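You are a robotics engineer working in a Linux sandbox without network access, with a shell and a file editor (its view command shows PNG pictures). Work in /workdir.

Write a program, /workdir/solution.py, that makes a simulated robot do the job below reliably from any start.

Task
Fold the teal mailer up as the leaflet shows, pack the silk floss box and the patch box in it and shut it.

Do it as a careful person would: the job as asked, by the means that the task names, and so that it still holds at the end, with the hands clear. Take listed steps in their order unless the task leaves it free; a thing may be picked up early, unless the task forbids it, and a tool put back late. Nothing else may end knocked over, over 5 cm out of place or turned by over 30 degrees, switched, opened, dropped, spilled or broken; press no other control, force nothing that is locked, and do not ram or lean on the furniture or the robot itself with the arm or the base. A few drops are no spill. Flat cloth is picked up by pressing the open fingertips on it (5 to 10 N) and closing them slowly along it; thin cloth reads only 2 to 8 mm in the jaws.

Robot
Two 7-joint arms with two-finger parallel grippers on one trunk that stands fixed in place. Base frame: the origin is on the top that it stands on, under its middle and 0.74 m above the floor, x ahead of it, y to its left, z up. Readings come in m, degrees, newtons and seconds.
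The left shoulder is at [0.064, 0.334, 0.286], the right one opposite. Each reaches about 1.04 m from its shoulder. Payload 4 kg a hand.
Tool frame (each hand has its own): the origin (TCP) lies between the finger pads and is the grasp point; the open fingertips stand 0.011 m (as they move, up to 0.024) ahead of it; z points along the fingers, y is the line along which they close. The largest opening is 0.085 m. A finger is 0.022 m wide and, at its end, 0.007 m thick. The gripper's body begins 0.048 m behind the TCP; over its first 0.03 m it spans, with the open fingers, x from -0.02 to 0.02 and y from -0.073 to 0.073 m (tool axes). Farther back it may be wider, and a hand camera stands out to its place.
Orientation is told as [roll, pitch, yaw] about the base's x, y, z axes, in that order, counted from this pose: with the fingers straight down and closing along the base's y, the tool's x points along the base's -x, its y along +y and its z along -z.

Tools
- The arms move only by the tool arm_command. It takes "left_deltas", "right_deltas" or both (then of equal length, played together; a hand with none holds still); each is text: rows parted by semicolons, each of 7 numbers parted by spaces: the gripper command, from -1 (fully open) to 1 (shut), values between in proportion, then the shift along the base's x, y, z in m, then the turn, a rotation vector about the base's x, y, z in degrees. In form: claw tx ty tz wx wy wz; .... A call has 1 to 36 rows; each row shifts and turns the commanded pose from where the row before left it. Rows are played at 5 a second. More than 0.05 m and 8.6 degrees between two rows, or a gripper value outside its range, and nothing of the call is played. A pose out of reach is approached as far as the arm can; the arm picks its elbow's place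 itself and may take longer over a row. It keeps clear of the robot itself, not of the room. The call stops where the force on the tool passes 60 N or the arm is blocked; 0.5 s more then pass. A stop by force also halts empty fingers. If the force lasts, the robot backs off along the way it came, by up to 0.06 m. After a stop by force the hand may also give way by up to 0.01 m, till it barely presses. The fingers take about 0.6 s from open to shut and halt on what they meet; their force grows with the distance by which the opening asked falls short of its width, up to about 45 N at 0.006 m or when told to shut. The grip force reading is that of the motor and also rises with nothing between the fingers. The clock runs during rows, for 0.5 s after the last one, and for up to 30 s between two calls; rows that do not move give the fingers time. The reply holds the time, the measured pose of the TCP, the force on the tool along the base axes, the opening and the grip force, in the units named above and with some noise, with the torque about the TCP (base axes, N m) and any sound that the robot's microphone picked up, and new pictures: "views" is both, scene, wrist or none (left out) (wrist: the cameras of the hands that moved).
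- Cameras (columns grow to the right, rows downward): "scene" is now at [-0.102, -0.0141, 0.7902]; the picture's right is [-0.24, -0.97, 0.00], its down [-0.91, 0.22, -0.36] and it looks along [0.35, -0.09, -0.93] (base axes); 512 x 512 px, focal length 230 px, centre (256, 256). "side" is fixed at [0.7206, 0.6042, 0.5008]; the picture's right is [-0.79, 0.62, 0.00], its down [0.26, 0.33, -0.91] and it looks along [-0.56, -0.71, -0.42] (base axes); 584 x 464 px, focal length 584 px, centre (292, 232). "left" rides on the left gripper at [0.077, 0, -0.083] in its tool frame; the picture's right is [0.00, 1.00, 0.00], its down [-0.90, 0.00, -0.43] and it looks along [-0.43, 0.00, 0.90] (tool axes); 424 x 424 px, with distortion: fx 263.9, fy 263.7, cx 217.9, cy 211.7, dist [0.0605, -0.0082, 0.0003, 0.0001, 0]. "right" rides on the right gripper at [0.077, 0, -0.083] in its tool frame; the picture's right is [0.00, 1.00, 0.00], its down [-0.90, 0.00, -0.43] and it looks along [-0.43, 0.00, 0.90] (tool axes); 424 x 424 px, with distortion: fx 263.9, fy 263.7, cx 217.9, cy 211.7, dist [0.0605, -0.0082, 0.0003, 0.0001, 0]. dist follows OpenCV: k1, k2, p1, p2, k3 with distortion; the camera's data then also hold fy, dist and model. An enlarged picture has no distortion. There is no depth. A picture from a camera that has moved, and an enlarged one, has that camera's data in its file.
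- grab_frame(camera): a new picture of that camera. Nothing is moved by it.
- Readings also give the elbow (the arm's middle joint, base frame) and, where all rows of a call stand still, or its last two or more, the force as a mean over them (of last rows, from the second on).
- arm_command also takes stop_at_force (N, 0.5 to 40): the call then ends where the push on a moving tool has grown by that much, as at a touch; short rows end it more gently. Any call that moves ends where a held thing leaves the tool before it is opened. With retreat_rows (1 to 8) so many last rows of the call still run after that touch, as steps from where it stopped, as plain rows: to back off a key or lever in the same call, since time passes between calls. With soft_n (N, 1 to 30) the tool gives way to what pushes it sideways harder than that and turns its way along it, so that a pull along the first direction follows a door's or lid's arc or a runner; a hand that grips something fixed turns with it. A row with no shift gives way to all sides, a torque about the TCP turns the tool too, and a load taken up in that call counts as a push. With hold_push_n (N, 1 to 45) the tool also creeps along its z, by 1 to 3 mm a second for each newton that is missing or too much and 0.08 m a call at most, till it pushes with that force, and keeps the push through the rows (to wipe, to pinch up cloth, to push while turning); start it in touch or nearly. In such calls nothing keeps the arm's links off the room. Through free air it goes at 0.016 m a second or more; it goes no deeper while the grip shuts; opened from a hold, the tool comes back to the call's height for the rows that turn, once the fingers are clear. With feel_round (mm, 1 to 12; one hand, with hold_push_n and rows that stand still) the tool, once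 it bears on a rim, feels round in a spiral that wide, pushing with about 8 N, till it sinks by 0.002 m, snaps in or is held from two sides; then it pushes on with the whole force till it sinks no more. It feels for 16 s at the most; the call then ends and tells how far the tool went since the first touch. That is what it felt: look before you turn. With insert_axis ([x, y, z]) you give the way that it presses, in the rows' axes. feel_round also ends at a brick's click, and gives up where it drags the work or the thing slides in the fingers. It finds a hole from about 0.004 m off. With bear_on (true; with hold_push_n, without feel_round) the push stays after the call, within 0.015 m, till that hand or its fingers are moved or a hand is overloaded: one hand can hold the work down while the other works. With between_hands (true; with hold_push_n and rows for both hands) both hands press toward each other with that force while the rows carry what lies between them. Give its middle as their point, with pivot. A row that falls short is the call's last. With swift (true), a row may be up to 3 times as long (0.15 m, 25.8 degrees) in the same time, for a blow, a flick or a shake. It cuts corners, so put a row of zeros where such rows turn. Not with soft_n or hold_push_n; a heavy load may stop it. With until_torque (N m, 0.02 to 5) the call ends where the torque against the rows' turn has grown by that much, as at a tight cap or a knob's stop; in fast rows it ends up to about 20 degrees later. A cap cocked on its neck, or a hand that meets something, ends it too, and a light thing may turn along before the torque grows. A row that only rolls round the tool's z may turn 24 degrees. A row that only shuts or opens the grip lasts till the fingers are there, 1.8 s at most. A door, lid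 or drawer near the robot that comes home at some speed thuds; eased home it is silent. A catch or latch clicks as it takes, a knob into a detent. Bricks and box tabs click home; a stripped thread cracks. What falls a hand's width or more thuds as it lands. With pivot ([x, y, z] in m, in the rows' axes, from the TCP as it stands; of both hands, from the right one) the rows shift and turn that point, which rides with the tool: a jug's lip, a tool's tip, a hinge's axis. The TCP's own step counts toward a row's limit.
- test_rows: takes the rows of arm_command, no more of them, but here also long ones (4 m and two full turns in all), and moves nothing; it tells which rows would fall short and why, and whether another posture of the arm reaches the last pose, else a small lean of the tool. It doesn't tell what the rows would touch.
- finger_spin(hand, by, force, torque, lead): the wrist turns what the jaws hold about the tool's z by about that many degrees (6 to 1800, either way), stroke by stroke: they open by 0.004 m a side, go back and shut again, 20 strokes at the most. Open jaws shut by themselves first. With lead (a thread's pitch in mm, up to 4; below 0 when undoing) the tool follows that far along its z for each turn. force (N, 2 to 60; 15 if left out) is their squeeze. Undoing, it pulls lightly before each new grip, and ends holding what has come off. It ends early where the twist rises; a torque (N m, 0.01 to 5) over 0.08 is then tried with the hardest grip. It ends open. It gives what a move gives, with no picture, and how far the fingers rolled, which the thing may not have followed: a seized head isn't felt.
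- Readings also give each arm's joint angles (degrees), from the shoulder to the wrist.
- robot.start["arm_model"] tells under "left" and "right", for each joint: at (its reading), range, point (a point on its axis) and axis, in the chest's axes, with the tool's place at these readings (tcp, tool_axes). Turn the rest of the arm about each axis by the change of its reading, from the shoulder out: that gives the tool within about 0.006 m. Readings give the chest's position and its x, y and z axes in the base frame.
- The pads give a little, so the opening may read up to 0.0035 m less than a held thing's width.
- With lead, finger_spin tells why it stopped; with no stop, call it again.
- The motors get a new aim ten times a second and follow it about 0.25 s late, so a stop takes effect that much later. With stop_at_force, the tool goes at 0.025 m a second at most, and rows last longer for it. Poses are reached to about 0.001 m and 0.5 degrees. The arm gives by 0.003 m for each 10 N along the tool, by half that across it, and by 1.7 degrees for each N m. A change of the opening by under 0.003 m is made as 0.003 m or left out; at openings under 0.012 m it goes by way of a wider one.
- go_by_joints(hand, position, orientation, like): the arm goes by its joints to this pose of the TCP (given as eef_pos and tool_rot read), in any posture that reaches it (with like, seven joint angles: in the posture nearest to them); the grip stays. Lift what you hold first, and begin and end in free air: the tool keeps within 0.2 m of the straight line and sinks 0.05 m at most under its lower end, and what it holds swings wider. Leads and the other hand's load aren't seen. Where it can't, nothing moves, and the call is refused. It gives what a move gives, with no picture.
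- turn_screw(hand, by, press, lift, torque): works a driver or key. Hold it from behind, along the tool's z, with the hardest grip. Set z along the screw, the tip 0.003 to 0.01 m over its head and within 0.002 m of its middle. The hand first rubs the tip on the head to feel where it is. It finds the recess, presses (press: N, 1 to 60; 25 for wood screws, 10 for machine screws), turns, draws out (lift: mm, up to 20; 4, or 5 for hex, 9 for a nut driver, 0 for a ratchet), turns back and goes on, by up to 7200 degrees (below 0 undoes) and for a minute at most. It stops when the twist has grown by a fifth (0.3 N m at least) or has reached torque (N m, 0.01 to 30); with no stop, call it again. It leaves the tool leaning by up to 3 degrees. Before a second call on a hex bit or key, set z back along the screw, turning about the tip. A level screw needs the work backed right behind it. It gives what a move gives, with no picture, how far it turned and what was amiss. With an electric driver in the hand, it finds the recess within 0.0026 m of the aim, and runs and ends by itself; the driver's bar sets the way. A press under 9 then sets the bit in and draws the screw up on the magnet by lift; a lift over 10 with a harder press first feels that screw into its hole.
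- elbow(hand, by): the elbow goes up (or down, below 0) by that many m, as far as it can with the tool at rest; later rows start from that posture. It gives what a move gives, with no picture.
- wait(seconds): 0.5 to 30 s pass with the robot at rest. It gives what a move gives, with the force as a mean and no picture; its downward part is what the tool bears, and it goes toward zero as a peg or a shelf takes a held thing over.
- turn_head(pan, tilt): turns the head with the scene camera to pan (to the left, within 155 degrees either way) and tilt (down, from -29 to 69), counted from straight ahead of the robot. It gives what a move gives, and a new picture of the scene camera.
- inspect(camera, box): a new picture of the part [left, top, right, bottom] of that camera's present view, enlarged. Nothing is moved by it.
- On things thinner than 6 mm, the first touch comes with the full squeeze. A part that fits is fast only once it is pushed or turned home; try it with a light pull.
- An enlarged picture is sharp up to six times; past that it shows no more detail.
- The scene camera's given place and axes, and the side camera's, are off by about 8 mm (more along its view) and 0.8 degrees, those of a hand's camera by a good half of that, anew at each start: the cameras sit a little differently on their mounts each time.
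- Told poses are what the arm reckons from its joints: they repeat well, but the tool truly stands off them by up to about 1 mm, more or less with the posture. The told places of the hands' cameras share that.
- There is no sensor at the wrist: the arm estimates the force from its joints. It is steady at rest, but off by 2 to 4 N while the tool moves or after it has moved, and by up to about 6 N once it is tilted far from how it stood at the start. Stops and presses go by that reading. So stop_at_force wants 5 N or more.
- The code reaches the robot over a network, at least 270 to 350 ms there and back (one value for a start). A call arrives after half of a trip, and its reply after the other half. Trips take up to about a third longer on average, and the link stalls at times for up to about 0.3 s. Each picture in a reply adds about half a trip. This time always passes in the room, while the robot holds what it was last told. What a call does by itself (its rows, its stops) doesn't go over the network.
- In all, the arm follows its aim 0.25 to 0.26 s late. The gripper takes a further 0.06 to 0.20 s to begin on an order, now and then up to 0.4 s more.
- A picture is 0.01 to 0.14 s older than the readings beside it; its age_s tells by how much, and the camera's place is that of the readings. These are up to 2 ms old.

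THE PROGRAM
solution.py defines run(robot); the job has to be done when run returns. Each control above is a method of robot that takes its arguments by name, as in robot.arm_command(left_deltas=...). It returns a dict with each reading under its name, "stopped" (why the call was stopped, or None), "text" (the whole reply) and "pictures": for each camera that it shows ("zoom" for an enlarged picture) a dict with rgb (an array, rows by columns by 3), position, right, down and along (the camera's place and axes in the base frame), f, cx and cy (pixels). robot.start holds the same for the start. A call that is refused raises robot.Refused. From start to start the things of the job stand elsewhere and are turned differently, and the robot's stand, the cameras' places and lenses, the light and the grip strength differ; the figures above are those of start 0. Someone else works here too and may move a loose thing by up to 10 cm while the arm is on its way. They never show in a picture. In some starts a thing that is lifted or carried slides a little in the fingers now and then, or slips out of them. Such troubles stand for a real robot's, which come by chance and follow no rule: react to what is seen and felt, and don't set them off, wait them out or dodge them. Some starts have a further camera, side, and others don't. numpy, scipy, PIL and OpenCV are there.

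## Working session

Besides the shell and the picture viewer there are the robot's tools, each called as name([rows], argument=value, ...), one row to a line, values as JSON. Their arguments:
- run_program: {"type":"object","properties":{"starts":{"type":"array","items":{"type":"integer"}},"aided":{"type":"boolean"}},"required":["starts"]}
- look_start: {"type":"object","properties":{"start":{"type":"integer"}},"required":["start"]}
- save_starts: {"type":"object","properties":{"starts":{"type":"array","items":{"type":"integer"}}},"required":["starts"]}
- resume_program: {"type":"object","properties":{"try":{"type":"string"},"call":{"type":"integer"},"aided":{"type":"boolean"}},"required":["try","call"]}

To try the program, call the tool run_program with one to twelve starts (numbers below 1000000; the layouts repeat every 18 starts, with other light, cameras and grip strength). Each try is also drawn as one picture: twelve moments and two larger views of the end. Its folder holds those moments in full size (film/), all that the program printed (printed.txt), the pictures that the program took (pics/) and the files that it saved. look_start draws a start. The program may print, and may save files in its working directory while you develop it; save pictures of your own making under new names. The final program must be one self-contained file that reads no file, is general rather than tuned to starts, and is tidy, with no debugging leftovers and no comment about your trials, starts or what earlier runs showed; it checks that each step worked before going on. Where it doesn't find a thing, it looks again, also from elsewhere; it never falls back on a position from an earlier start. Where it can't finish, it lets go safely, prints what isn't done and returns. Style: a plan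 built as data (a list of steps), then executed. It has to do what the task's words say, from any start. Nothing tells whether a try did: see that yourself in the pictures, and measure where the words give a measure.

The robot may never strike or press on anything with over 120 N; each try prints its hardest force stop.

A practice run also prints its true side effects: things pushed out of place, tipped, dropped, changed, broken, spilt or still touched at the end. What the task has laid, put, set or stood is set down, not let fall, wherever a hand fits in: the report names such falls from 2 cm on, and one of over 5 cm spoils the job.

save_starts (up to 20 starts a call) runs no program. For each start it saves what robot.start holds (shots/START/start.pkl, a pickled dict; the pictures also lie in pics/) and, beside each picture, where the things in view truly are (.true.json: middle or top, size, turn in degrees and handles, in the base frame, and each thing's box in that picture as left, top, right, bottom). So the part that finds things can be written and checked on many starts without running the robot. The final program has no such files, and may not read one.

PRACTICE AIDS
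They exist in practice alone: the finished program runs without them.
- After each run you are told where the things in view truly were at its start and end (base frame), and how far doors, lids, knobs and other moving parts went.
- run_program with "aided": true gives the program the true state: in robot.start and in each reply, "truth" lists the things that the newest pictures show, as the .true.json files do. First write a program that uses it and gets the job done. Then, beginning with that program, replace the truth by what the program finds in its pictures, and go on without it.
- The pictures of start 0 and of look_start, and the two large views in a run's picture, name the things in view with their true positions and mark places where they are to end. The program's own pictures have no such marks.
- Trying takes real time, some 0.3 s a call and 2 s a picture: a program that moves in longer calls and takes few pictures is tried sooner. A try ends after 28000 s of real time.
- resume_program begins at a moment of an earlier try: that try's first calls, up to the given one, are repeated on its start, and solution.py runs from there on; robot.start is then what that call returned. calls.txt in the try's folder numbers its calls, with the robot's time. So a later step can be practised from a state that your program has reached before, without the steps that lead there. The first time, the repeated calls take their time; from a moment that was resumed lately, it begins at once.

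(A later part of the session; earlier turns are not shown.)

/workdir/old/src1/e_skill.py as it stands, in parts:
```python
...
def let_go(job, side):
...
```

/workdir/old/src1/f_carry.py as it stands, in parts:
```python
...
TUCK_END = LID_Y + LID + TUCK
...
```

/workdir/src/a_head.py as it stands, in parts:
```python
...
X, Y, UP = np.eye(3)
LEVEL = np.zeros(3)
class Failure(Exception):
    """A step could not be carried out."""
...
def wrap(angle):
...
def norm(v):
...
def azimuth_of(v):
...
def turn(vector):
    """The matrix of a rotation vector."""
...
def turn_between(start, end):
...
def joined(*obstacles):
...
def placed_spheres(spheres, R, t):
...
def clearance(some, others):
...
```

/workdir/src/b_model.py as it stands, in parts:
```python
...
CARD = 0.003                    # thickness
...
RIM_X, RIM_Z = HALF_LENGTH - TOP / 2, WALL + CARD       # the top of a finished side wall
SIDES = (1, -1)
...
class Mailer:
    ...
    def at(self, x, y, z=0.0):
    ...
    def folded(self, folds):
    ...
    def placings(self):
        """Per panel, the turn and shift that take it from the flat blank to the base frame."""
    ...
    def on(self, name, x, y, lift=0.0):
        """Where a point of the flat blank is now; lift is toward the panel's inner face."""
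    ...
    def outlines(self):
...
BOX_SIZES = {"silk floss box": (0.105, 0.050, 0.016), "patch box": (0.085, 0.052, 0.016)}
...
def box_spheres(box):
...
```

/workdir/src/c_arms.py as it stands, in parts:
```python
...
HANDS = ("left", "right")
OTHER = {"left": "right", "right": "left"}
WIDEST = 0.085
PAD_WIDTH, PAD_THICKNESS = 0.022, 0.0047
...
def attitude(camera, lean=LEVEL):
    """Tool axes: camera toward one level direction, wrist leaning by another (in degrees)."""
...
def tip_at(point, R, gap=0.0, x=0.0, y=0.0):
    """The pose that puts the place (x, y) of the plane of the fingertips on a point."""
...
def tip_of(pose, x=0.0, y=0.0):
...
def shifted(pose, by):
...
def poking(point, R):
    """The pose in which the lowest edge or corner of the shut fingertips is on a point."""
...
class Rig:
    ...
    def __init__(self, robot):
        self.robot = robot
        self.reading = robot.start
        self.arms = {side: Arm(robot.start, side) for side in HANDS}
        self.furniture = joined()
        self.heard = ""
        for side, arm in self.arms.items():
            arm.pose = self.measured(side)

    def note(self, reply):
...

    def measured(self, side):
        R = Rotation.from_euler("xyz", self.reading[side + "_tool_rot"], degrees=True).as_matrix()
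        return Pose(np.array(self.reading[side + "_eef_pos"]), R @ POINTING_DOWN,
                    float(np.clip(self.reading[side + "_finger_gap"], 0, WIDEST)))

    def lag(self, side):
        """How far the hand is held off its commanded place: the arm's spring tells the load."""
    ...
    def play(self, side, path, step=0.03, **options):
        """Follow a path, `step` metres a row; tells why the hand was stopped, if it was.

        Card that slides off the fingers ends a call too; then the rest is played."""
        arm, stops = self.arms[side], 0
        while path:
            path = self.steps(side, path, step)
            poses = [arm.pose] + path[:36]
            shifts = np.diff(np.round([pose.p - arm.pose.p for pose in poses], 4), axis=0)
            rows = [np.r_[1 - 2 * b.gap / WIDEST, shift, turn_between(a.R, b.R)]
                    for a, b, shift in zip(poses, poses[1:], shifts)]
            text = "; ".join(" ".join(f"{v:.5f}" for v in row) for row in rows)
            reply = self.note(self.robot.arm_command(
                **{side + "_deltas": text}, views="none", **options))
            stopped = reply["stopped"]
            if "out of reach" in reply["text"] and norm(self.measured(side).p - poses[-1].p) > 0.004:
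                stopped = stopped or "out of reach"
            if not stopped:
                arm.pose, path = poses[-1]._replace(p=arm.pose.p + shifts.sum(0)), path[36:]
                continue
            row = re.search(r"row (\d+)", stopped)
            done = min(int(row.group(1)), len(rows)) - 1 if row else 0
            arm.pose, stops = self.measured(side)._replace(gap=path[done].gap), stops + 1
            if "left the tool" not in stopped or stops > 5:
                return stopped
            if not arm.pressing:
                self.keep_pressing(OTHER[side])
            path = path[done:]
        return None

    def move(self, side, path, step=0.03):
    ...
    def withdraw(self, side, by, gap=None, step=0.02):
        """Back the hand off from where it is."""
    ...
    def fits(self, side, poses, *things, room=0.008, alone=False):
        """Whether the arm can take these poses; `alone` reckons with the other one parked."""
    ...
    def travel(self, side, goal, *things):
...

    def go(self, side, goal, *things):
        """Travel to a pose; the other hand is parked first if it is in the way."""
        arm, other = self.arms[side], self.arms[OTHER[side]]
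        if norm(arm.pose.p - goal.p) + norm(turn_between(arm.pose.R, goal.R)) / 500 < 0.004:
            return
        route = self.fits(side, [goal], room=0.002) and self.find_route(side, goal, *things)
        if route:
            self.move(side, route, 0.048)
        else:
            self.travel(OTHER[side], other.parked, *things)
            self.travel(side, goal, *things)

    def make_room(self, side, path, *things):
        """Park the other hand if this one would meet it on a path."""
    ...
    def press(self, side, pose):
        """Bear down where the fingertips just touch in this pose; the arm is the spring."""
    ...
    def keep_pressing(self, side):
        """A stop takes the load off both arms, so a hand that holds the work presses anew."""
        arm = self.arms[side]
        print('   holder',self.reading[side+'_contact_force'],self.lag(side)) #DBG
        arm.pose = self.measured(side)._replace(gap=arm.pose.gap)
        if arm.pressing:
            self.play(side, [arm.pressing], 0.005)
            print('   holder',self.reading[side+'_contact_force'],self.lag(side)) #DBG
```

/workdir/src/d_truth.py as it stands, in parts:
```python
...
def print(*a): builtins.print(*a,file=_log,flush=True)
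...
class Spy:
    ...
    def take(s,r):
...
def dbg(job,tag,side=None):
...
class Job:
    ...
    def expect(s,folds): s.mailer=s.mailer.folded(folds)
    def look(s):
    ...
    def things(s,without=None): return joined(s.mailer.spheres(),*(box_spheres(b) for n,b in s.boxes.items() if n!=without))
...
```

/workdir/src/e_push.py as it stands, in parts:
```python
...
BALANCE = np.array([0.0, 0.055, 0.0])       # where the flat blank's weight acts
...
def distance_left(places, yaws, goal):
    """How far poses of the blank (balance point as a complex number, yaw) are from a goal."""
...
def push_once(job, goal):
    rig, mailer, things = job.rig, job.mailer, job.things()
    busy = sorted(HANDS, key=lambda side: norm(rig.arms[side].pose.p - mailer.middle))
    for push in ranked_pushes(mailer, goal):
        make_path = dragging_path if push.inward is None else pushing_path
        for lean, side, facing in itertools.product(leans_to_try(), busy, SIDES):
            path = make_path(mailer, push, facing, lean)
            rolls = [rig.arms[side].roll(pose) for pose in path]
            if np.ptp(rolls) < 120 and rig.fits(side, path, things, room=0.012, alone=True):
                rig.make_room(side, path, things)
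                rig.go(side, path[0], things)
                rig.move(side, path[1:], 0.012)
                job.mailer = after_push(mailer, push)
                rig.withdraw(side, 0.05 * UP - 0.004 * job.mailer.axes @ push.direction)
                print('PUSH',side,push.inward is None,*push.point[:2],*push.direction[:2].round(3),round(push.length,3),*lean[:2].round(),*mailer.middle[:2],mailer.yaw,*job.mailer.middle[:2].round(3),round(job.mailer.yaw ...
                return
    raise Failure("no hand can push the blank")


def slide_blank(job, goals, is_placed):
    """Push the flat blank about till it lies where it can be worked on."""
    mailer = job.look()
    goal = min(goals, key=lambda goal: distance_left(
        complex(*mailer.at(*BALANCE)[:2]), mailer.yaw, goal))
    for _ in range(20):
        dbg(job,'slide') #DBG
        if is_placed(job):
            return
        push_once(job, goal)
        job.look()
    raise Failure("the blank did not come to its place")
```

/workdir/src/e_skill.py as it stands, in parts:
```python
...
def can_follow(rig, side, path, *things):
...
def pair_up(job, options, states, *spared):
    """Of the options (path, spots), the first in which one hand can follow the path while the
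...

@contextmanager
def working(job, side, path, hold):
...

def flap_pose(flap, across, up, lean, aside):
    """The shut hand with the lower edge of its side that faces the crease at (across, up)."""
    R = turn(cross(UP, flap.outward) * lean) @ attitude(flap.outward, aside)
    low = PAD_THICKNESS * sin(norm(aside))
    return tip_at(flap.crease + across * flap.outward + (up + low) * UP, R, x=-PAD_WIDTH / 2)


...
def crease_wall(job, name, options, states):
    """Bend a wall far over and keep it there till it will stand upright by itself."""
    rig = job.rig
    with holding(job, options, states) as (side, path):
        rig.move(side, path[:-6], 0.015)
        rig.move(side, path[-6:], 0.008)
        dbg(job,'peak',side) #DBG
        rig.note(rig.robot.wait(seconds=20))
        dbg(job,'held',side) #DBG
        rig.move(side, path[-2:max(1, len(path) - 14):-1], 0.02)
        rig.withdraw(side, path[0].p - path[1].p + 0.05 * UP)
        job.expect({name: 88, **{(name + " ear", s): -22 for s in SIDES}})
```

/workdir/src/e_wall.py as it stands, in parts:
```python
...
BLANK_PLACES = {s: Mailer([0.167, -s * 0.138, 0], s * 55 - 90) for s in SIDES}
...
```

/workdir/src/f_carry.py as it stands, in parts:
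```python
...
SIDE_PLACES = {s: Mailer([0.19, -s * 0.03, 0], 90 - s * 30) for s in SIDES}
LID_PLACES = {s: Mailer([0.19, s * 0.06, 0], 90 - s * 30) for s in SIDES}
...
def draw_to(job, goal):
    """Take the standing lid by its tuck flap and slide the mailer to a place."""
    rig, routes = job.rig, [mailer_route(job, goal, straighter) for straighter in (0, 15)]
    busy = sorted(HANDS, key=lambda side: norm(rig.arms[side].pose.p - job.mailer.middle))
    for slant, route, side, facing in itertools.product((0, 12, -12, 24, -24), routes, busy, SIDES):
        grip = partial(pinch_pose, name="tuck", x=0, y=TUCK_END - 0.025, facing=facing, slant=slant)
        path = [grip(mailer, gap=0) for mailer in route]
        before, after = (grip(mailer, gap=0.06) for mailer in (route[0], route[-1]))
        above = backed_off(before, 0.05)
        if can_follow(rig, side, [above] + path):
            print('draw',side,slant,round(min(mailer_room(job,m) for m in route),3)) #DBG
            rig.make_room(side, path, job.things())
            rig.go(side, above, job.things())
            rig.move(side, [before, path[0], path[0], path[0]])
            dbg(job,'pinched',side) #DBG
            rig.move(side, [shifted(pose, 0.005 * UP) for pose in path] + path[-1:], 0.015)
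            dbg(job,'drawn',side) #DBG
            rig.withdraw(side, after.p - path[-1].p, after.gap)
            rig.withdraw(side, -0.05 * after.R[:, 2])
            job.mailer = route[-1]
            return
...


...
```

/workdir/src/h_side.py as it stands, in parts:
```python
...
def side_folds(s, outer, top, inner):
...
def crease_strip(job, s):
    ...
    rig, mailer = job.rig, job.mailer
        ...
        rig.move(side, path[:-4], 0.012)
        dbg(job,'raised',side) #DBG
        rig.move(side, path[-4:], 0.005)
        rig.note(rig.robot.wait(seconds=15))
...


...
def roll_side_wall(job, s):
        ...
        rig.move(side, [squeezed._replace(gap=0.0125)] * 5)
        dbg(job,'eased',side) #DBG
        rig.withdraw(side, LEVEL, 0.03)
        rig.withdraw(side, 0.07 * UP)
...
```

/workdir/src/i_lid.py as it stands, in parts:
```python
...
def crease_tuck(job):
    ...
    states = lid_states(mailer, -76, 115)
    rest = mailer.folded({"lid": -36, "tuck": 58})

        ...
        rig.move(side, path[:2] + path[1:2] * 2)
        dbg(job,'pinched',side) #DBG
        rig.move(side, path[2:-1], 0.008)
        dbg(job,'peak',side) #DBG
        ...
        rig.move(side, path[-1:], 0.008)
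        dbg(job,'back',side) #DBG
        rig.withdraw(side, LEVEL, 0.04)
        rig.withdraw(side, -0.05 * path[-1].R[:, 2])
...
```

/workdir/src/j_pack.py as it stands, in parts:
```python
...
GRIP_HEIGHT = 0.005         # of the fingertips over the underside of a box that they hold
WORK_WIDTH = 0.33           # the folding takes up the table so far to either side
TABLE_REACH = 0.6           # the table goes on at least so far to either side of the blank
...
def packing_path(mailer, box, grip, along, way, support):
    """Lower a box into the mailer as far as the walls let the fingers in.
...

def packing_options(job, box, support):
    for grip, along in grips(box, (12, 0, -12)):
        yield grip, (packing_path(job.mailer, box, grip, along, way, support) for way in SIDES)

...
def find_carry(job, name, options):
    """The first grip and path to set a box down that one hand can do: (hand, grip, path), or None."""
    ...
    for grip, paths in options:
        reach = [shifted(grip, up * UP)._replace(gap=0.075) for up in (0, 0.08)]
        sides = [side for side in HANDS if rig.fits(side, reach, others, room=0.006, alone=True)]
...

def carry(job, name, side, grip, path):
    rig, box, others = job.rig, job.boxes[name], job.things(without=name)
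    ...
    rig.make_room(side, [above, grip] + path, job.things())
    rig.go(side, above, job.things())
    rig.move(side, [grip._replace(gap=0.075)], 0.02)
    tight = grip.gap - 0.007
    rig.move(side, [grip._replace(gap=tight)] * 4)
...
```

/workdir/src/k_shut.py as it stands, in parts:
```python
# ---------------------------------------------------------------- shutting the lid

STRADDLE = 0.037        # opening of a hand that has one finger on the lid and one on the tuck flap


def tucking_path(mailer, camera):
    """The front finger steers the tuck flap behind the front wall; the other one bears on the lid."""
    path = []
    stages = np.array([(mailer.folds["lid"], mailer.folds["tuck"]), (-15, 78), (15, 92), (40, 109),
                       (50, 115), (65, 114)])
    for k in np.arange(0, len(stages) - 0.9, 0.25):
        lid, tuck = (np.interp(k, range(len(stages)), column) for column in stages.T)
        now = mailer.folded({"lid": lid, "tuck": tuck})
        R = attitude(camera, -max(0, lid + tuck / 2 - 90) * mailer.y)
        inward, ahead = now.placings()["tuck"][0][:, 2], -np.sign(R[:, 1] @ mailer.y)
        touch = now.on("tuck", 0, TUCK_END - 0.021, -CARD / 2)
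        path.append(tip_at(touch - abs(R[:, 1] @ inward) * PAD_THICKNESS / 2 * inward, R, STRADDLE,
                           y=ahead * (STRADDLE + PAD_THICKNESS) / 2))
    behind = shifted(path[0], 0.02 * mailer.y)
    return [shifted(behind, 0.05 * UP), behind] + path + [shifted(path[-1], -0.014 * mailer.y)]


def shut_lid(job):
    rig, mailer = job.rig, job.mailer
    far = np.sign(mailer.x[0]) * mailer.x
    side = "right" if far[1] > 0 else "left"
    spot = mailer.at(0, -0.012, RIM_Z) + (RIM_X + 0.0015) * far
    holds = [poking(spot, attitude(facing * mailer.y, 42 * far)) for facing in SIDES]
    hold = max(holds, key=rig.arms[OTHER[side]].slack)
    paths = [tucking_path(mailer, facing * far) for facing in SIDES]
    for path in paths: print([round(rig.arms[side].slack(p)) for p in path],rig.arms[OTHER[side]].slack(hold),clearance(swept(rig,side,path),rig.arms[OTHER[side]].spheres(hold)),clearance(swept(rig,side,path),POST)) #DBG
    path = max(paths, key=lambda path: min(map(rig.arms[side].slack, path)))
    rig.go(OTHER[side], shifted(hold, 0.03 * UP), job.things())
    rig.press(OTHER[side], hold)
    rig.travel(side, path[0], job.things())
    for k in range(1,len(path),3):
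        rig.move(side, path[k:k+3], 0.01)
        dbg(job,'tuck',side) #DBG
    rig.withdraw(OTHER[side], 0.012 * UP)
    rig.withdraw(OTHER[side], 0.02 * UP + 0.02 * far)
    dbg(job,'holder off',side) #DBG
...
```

View /workdir/v/a.png

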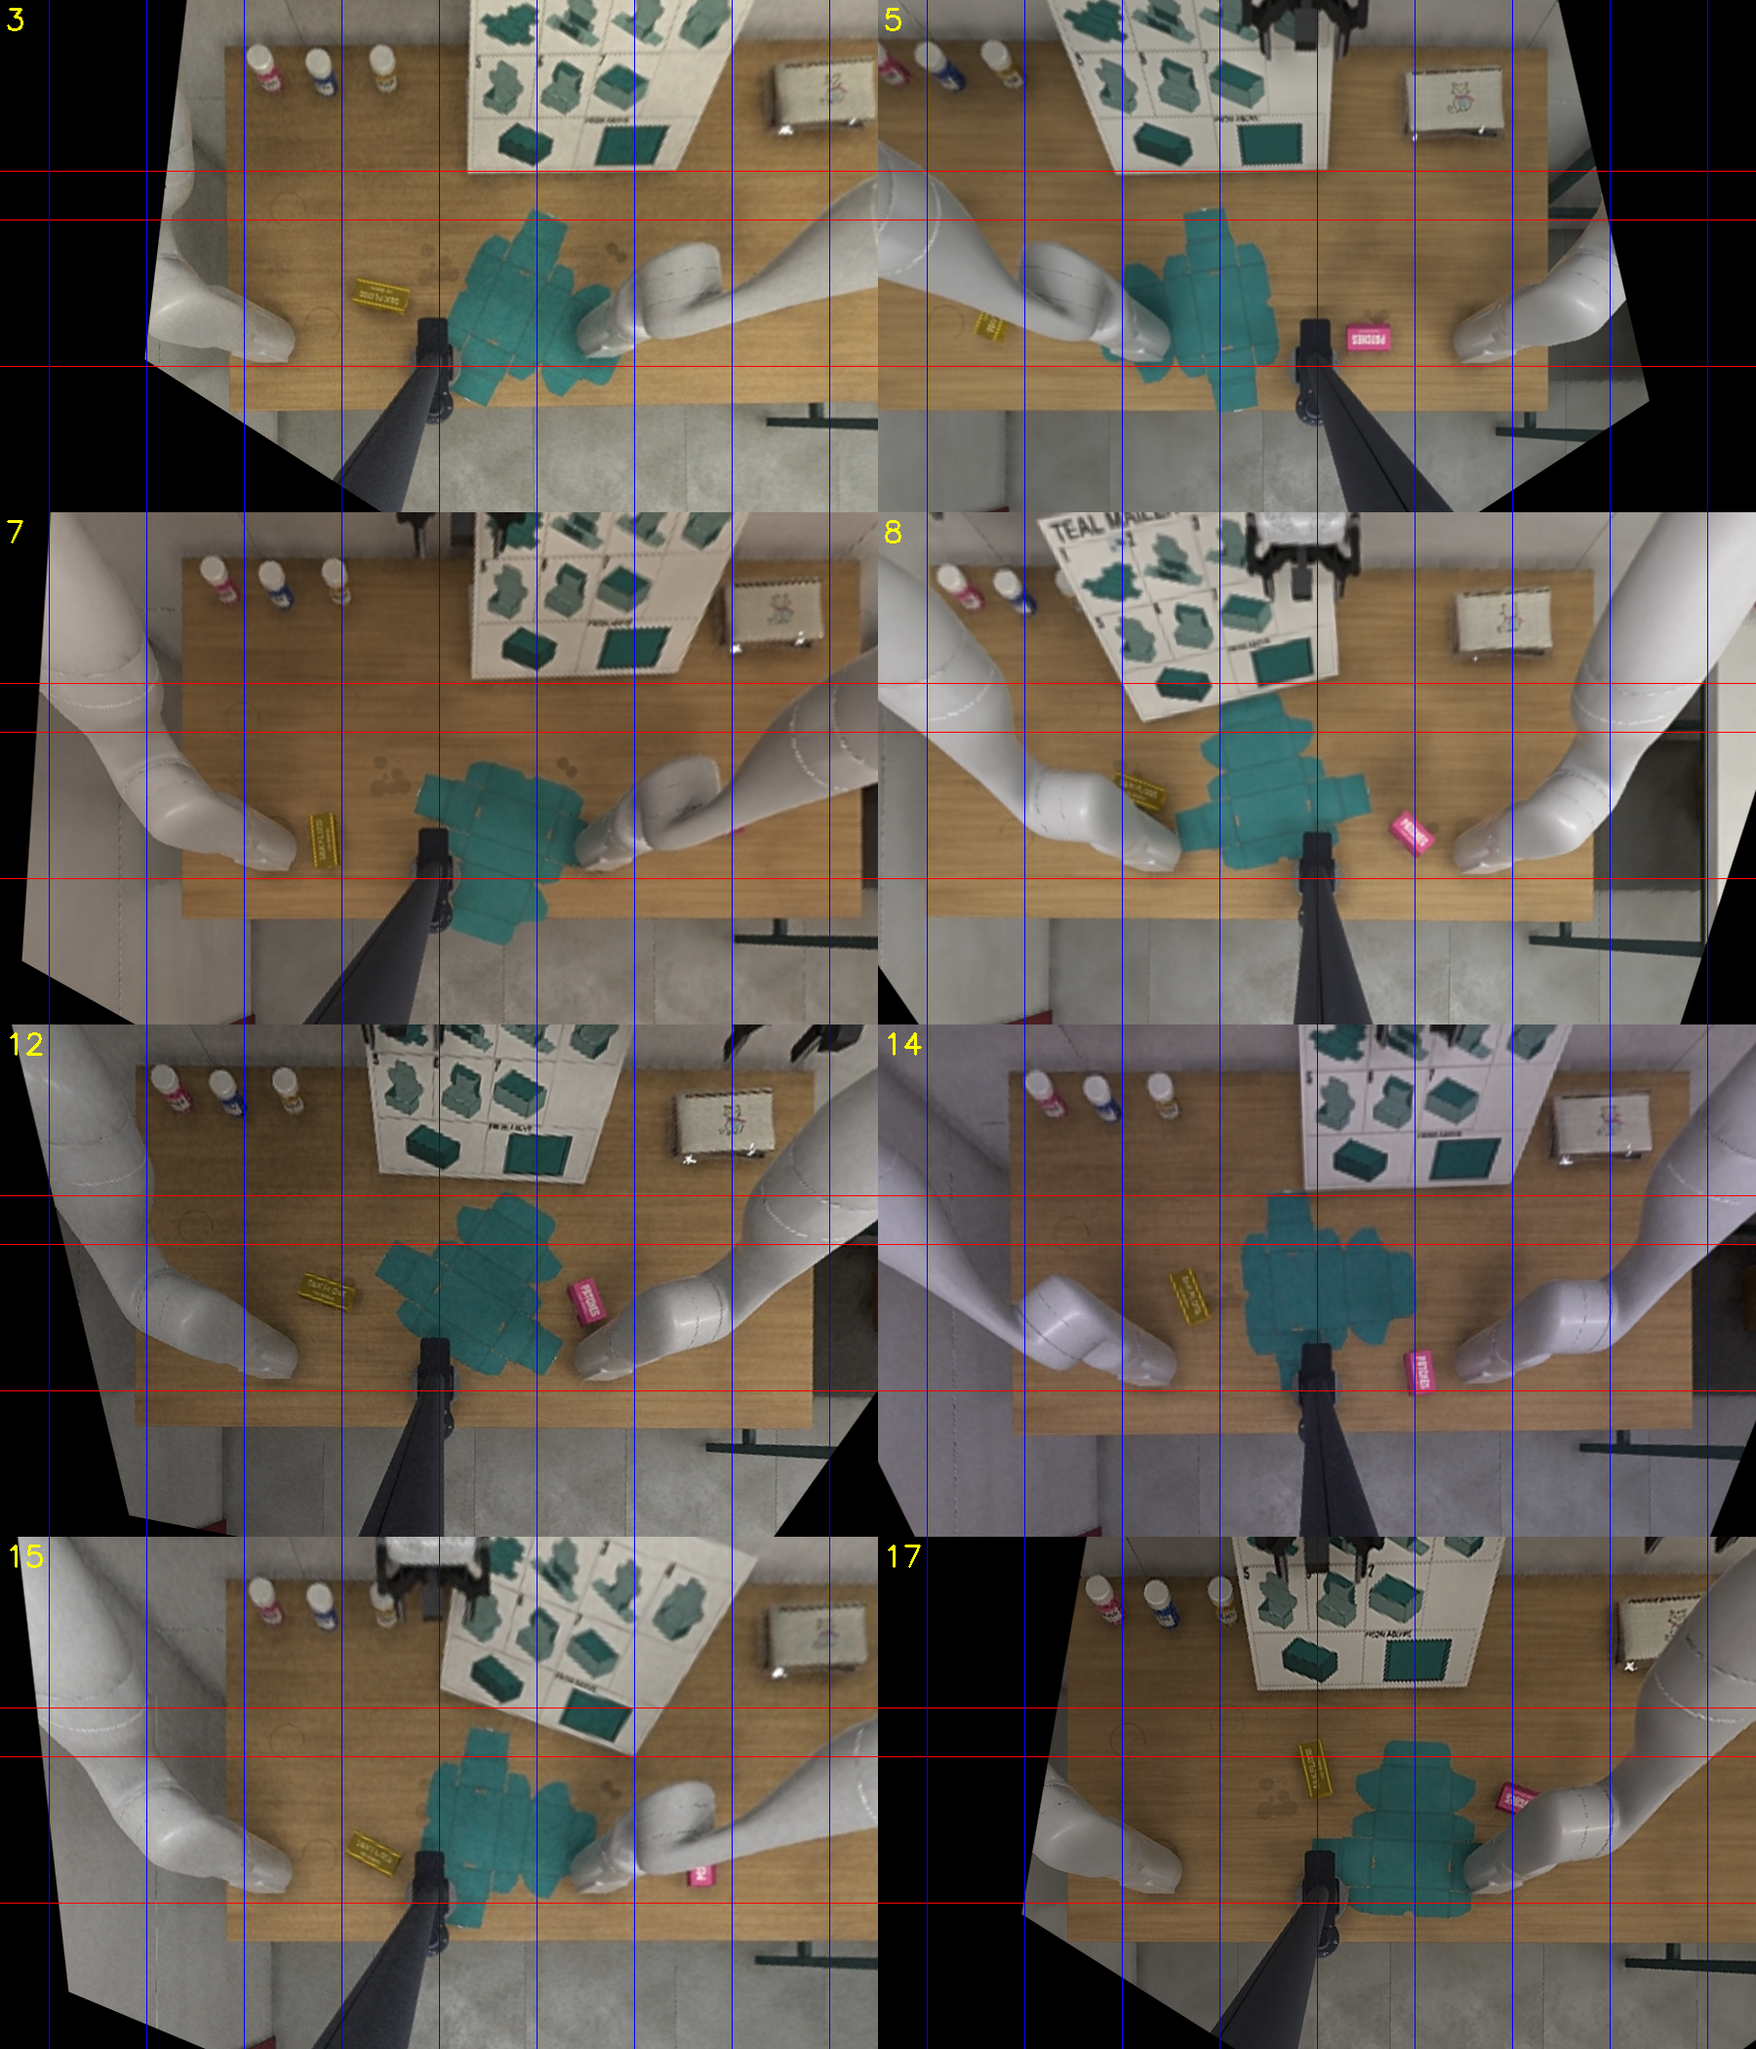

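```bash
cd /workdir && python3 - <<'E'
import re
# ---- shutting
open('src/k_shut.py','w').write('''# ---------------------------------------------------------------- shutting the lid

STRADDLE = 0.037        # opening of a hand that has one finger on the lid and one on the tuck flap


def tucking_path(mailer, camera):
    """The front finger steers the tuck flap behind the front wall; the other one bears on the lid."""
    stages = [(mailer.folds["lid"], mailer.folds["tuck"])]
    stages += [stage for stage in ((-15, 78), (15, 92), (40, 109), (50, 116), (66, 115))
               if stage[0] > stages[0][0] + 5 or stage[0] > 45]
    path = []
    for lid, tuck in np.vstack([np.linspace(a, b, 5) for a, b in zip(stages, stages[1:])]):
        now = mailer.folded({"lid": lid, "tuck": tuck})
        R = attitude(camera, -max(0, lid + tuck / 2 - 90) * mailer.y)
        inward, ahead = now.placings()["tuck"][0][:, 2], -np.sign(R[:, 1] @ mailer.y)
        touch = now.on("tuck", 0, TUCK_END - 0.021, -CARD / 2)
        path.append(tip_at(touch - abs(R[:, 1] @ inward) * PAD_THICKNESS / 2 * inward, R, STRADDLE,
                           y=ahead * (STRADDLE + PAD_THICKNESS) / 2))
    behind = shifted(path[0], -0.02 * mailer.placings()["tuck"][0][:, 2])
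    return [shifted(behind, 0.05 * UP), behind] + path + [shifted(path[-1], -0.014 * mailer.y)]


def shut_lid(job):
    """The holding hand leans out of the lid's way and leaves once the tuck flap is in."""
    rig, mailer = job.rig, job.mailer
    far = np.sign(mailer.x[0]) * mailer.x
    holder = "left" if far[1] > 0 else "right"
    side, spot = OTHER[holder], mailer.at(0, -0.012, RIM_Z) + (RIM_X + 0.0015) * far
    hold = max((poking(spot, attitude(facing * mailer.y, 42 * far)) for facing in SIDES),
               key=rig.arms[holder].slack)
    path = max((tucking_path(mailer, facing * far) for facing in SIDES),
               key=lambda path: min(map(rig.arms[side].slack, path)))
    if not (rig.fits(holder, [hold], room=-0.01, alone=True) and can_follow(rig, side, path)):
        raise Failure("the hands cannot both reach the mailer")
    hold_down(job, holder, hold)
    rig.travel(side, path[0], job.things())
    rig.move(side, path[1:], 0.008)
    dbg(job,'tucked',side) #DBG
    job.expect({"lid": 90, "tuck": 90})
    rig.withdraw(holder, 0.012 * UP)
    rig.withdraw(holder, 0.03 * UP + 0.03 * far)
    on_lid = max(tip_of(path[-1], y=s * STRADDLE / 2)[2] for s in SIDES)
    rig.move(side, [shifted(path[-1], (RIM_Z - 0.006 - on_lid) * UP)], 0.004)
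    rig.wait(10)
    rig.withdraw(side, 0.06 * UP)


''')
# ---- skills
p='src/e_skill.py'; s=open(p).read()
a=s.index('@contextmanager'); b=s.index('def flap_pose')
s=s[:a]+'''def hold_down(job, side, hold):
    job.rig.go(side, shifted(hold, 0.03 * UP), job.things())
    job.confirm_mailer()
    job.rig.press(side, hold)


@contextmanager
def holding(job, options, states, *spared):
    """One hand holds the mailer down while the other works; gives that hand and its path."""
    rig = job.rig
    found = pair_up(job, options, states, *spared)
    if not found:
        raise Failure("the hands cannot both reach the mailer")
    side, path, hold = found
    print('hold',OTHER[side],job.mailer.axes.T@(tip_of(hold)-job.mailer.middle),hold.R[:,2].round(2),hold.R[:,0].round(1),'work',job.mailer.axes.T@(tip_of(path[0])-job.mailer.middle),path[0].R[:,2].round(2)) #DBG
    hold_down(job, OTHER[side], hold)
    rig.travel(side, path[0], job.things())
    yield side, path[1:]
    rig.travel(side, rig.arms[side].watching, job.things())
    rig.withdraw(OTHER[side], 0.04 * UP)


'''+s[b:]
s=s.replace("rig.note(rig.robot.wait(seconds=20))\n        dbg(job,'held',side) #DBG","rig.wait(20)")
open(p,'w').write(s)
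for p in ('src/h_side.py','src/i_lid.py'):
    s=open(p).read(); s=re.sub(r"rig.note\(rig.robot.wait\(seconds=(\d+)\)\)",r"rig.wait(\1)",s); open(p,'w').write(s)
p='src/i_lid.py'; s=open(p).read()
s=s.replace("        dbg(job,'pinched',side) #DBG\n","").replace("        dbg(job,'back',side) #DBG\n","").replace('{"lid": -36, "tuck": 58}','{"lid": -38, "tuck": 58}')
open(p,'w').write(s)
p='src/f_carry.py'; s=open(p).read()
s=s.replace("            dbg(job,'pinched',side) #DBG\n","").replace("            dbg(job,'drawn',side) #DBG\n","")
s=s.replace("            rig.go(side, above, job.things())\n            rig.move(side, [before,","            rig.go(side, above, job.things())\n            job.confirm_mailer()\n            rig.move(side, [before,")
s=s.replace("            rig.go(side, above, job.things())\n            rig.move(side, [around])","            rig.go(side, above, job.things())\n            job.confirm_mailer()\n            rig.move(side, [around])")
open(p,'w').write(s)
p='src/h_side.py'; s=open(p).read()
s=s.replace("        dbg(job,'raised',side) #DBG\n","").replace("        dbg(job,'eased',side) #DBG\n","")
open(p,'w').write(s)
p='src/e_push.py'; s=open(p).read()
s=s[:s.index('def slide_blank')]
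s=s.replace("                rig.go(side, path[0], things)\n","                rig.go(side, path[0], things)\n                job.confirm_mailer()\n")
open(p,'w').write(s)
p='src/c_arms.py'; s=open(p).read()
s=s.replace('''    def measured(self, side):''','''    def wait(self, seconds):
        self.note(self.robot.wait(seconds=seconds))

    def measured(self, side):''')
s=s.replace("        print('   holder',self.reading[side+'_contact_force'],self.lag(side)) #DBG\n        arm.pose","        arm.pose").replace("            print('   holder',self.reading[side+'_contact_force'],self.lag(side)) #DBG\n","")
s=s.replace('''            if "left the tool" not in stopped or stops > 5:''','''            if "left the tool" not in stopped or len(arm.cargo) or stops > 5:''')
s+='''    def let_go(self):
        """Put down what the hands hold and draw them back from whatever they touch."""
        for side in sorted(HANDS, key=lambda side: self.arms[side].pressing is not None):
            arm, pose = self.arms[side], self.measured(side)
            if len(arm.cargo) and pose.gap > 0.04:
                height = placed_spheres(arm.cargo, pose.R, pose.p)[:, 2].min() - 0.008
                self.play(side, [shifted(arm.pose, -height * UP)], 0.01, stop_at_force=8)
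            arm.cargo = joined()
            if pose.p[2] < 0.26:
                gripping = pose.gap > arm.pose.gap + 0.0015
                self.withdraw(side, LEVEL, min(WIDEST, pose.gap + 0.012 * gripping))
                self.withdraw(side, 0.04 * UP - 0.04 * pose.R[:, 2])


'''
open(p,'w').write(s)
# ---- boxes
p='src/j_pack.py'; s=open(p).read()
a=s.index('def carry('); 
s=s[:a]+'''def reach_for(job, name, options):
    """Bring a hand over a box, which is looked at again from there: (hand, grip, path), or None."""
    rig = job.rig
    for _ in range(4):
        box, found = job.boxes[name], find_carry(job, name, options(job.boxes[name]))
        if not found:
            return None
        side, grip, path = found
        above = shifted(grip, 0.08 * UP)._replace(gap=OPEN_FOR_BOX)
        if norm(rig.arms[side].pose.p - above.p) < 0.02 and job.seen_closely == (name, side):
            return found
        rig.make_room(side, [above, grip] + path, job.things())
        rig.go(side, above, job.things())
        job.look_closely(name, side)
    raise Failure(f"the {name} does not stay where it is seen")


def carry(job, name, side, grip, path):
    """Take a box, check that it is held, and set it down at the end of a path."""
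    rig, box, others = job.rig, job.boxes[name], job.things(without=name)
    print('box',name,side,grip.R[:,2].round(2),path[-1].R[:,2].round(2),tip_of(path[-1])) #DBG
    squeeze = [pose._replace(gap=grip.gap - 0.007) for pose in (grip, shifted(grip, 0.08 * UP), *path)]

    def move_holding(poses, step):
        rig.move(side, poses, step)
        if abs(rig.measured(side).gap - grip.gap + 0.001) > 0.0035:
            raise Failure(f"the {name} is not in the hand")

    rig.move(side, [pose._replace(gap=OPEN_FOR_BOX) for pose in squeeze[1::-1]], 0.02)
    move_holding(squeeze[:1] * 4, 0.02)
    rig.arms[side].take(box_spheres(box), grip)
    move_holding(squeeze[1:2], 0.02)
    rig.go(side, squeeze[2], others)
    move_holding(squeeze[3:-1], 0.02)
    rig.move(side, squeeze[-1:], 0.008)
    dbg(job,'down',side) #DBG
    rig.arms[side].take(joined(), grip)
    loose = [pose._replace(gap=grip.gap + 0.008) for pose in reversed(path)]
    rig.move(side, loose[:1] * 2 + loose, 0.02)
    spin = path[-1].R @ grip.R.T
    job.boxes[name] = box._replace(middle=path[-1].p + spin @ (box.middle - grip.p),
                                   axes=turn(azimuth_of(spin @ box.axes[:, 0]) * UP))


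def set_aside(job, name, spots):
    """Set a box down at the first of these spots that is free."""
    corners = np.vstack(list(job.mailer.outlines().values()))
    taken = joined(job.things(without=name), np.c_[corners, np.full(len(corners), 0.01)])
    spots = [spot for spot in spots if clearance(np.array([[*spot, 0.075]]), taken) > 0]
    found = reach_for(job, name, partial(table_options, spots=spots))
    if not found:
        raise Failure(f"no hand can move the {name}")
    carry(job, name, *found)


def is_out_of_the_way(job, name):
    return abs(box_spheres(job.boxes[name])[:, 1]).min() > WORK_WIDTH


def clear_away(job, name):
    side = np.sign(job.boxes[name].middle[1])
    set_aside(job, name, [np.array([0.18, s * y, 0]) for y in (0.56, 0.48, 0.68, 0.39)
                          for s in (side, -side)
                          if y < 0.42 or abs(s * y - job.mailer.middle[1]) < TABLE_REACH])


def is_packed(job, name):
    mailer = job.mailer
    offset = mailer.axes.T @ (job.boxes[name].middle - mailer.middle)
    return abs(offset[0]) < 0.03 and abs(offset[1]) < 0.025


def pack(job, name):
    """Put a box in the mailer; if no upright hand can take it, it is first brought nearer."""
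    support = CARD + sum(box.size[2] for other, box in job.boxes.items() if is_packed(job, other))
    found = reach_for(job, name, partial(packing_options, job.mailer, support=support))
    if found:
        carry(job, name, *found)
    else:
        y = job.mailer.middle[1]
        set_aside(job, name, [np.array([0.2, y - np.sign(y) * by, 0]) for by in (0.22, 0.3, -0.22)])


'''
s=s.replace("def packing_options(job, box, support):","def packing_options(mailer, box, support):").replace("packing_path(job.mailer, box, grip, along, way, support) for way","packing_path(mailer, box, grip, along, way, support) for way")
s=s.replace("WORK_WIDTH = 0.33 ","OPEN_FOR_BOX = 0.078\nWORK_WIDTH = 0.31 ").replace("_replace(gap=0.075) for up","_replace(gap=OPEN_FOR_BOX) for up")
s=s.replace("box, found = job.boxes[name], find_carry(job, name, options(job.boxes[name]))","found = find_carry(job, name, options(job.boxes[name]))")
s=s.replace('''    for _ in range(4):
        found''','''    looked = None
    for _ in range(4):
        found''').replace("if norm(rig.arms[side].pose.p - above.p) < 0.02 and job.seen_closely == (name, side):","if looked == side and rig.is_near(side, above, 0.025):").replace("        job.look_closely(name, side)\n","        job.look_closely(name, side)\n        looked = side\n")
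open(p,'w').write(s)
p='src/c_arms.py'; s=open(p).read()
s=s.replace('''        arm, other = self.arms[side], self.arms[OTHER[side]]
        if norm(arm.pose.p - goal.p) + norm(turn_between(arm.pose.R, goal.R)) / 500 < 0.004:
            return
''','''        if self.is_near(side, goal, 0.004):
            return
''').replace("self.travel(OTHER[side], other.parked, *things)\n            self.travel","self.travel(OTHER[side], self.arms[OTHER[side]].parked, *things)\n            self.travel")
s=s.replace('''    def go(self''','''    def is_near(self, side, pose, distance):
        now = self.arms[side].pose
        return norm(now.p - pose.p) + norm(turn_between(now.R, pose.R)) / 500 < distance

    def go(self''')
open(p,'w').write(s)
open('src/m_plan.py','w').write('''# ---------------------------------------------------------------- the plan

# A step is tried till it is seen to be done; before each try the mailer is brought to `place`.
Step = namedtuple("Step", "what action is_done place tries", defaults=(None, 4))


def folded_to(least, *creases):
    """A check that these creases together are folded at least so far."""
    return lambda job: sum(job.mailer.folds[name] for name in creases) >= least


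def ear_steps(s):
    return [Step(f"fold a {ear} in", partial(fold_ear, name=(ear, s)), folded_to(68, (ear, s)),
                 SIDE_PLACES[s]) for ear in ("back ear", "front ear")]


def side_wall_steps(s):
    outer, top, inner = side_folds(s, 0, 0, 0)
    place = SIDE_PLACES[s]
    return [
        Step("stand the front wall straight", right_front_wall, folded_to(82, "front"), place),
        Step("stand the back wall straight", partial(draw_to, goal=place), folded_to(84, "back"), place),
        Step("lift an inner wall", partial(lift_inner_wall, s=s), folded_to(11, top, inner), place),
        Step("raise a side wall", partial(crease_strip, s=s), folded_to(105, outer, top, inner), place),
        Step("roll a side wall in and lock it", partial(roll_side_wall, s=s),
             folded_to(255, outer, top, inner), place)]


def make_plan(blank):
    """The steps, in the leaflet's order; `s` picks the mirror image that is nearer to the blank."""
    s = min(SIDES, key=lambda s: distance_left(
        complex(*blank.at(*BALANCE)[:2]), blank.yaw, BLANK_PLACES[s]))
    return [
        *(Step(f"clear the {name} out of the way", partial(clear_away, name=name),
               partial(is_out_of_the_way, name=name)) for name in BOX_SIZES),
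        Step("slide the blank within reach of both hands", partial(push_once, goal=BLANK_PLACES[s]),
             back_wall_has_room, tries=24),
        Step("lift the tuck flap", lift_tuck, folded_to(12, "tuck")),
        Step("swing the lid up", swing_lid_up, folded_to(40, "back")),
        Step("crease the back wall", crease_back_wall, folded_to(76, "back")),
        Step("lift the front wall", partial(lift_front_wall, s=s), folded_to(12, "front"),
             SIDE_PLACES[s]),
        Step("crease the front wall", crease_front_wall, folded_to(72, "front"), SIDE_PLACES[s]),
        *ear_steps(s), *ear_steps(-s), *side_wall_steps(-s), *side_wall_steps(s),
        *(Step("fold a wing of the lid in", partial(fold_wing, s=t), folded_to(88, ("wing", t)),
               SIDE_PLACES[t]) for t in (s, -s)),
        Step("crease the tuck flap", crease_tuck, folded_to(45, "tuck"), LID_PLACES[-s]),
        *(Step(f"pack the {name}", partial(pack, name=name), partial(is_packed, name=name),
               LID_PLACES[-s], tries=6) for name in BOX_SIZES),
        Step("shut the lid", shut_lid, folded_to(86, "lid"), LID_PLACES[-s])]


def is_at(mailer, place, distance):
    return norm(mailer.middle - place.middle) + 0.0015 * abs(wrap(mailer.yaw - place.yaw)) < distance


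def carry_out(job, step):
    """Try a step till it is done; after a failed try the mailer is placed more exactly."""
    for attempt in range(step.tries):
        if step.is_done(job):
            return
        print('==',step.what,job.robot.n) #DBG
        try:
            if step.place and not is_at(job.mailer, step.place, 0.008 if attempt else 0.018):
                draw_to(job, step.place)
                job.look()
            step.action(job)
        except (Failure, job.rig.robot.Refused) as trouble:
            print(f"trouble with the step '{step.what}': {trouble}")
            job.rig.let_go()
        job.look()
        dbg(job,'done') #DBG
    if not step.is_done(job):
        raise Failure(f"it did not work in {step.tries} tries")


def run(robot):
    job, undone = Job(robot), ["find the mailer and the boxes"]
    try:
        job.survey()
        plan = make_plan(job.mailer)
        plan = choose(job, plan) #DBG
        for index, step in enumerate(plan):
            undone = [later.what for later in plan[index:]]
            carry_out(job, step)
        print("the mailer is folded, packed and shut")
    except (Failure, robot.Refused) as trouble:
        job.rig.let_go()
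        print(f"stopped: {trouble}; not done: {', '.join(undone)}")
''')
E
cat src/d_truth.py | sed -n '/^class Job/,$p'
```

```text
class Job:
    def __init__(s,robot):
        s.robot=Spy(robot); s.rig=Rig(s.robot); s.boxes={}; s.eyes=Eyes(s.rig); s.k=0; s.peek=0.4; s.robot.grab_frame(camera='scene')
        s.mailer=s.robot.mailer()
    def expect(s,folds): s.mailer=s.mailer.folded(folds)
    def look(s):
        rig=s.rig
        for side in sorted(HANDS,key=lambda side:-rig.arms[side].pose.p[2]): rig.go(side,rig.arms[side].watching,s.things())
        pts=np.vstack(list(s.mailer.outlines().values())); pts=np.vstack([pts+0.03*v for v in (X,-X,Y,-Y,UP)])
        n0=s.robot.n
        views=[s.eyes.snapshot(c,pts) for c in ('scene',*HANDS)]
        guess=s.mailer; m=s.robot.mailer()
        s.mailer=Mailer(m.middle,m.yaw,{**guess.folds,**{v:s.robot.T[k]['now'] for k,v in TRUE.items() if k in s.robot.T and s.robot.seen[k]>n0}})
        pickle.dump(dict(views=[tuple(v._replace(rgb=cv2.imencode('.png',v.rgb)[1])) for v in views],guess=(guess.middle,guess.yaw,guess.folds),true=(s.mailer.middle,s.mailer.yaw,s.mailer.folds),poses={h:tuple(rig.measured(h)) for h in HANDS},T=dict(s.robot.T)),open('look%03d.pkl'%s.k,'wb')); s.k+=1; s.true_boxes()
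        return s.mailer
    def things(s,without=None): return joined(s.mailer.spheres(),*(box_spheres(b) for n,b in s.boxes.items() if n!=without))
    def true_boxes(s): s.boxes={n:Box(np.array(s.robot.T[n]['centre']),turn(s.robot.T[n]['yaw']*UP),z) for n,z in BOX_SIZES.items() if n in s.robot.T}
```

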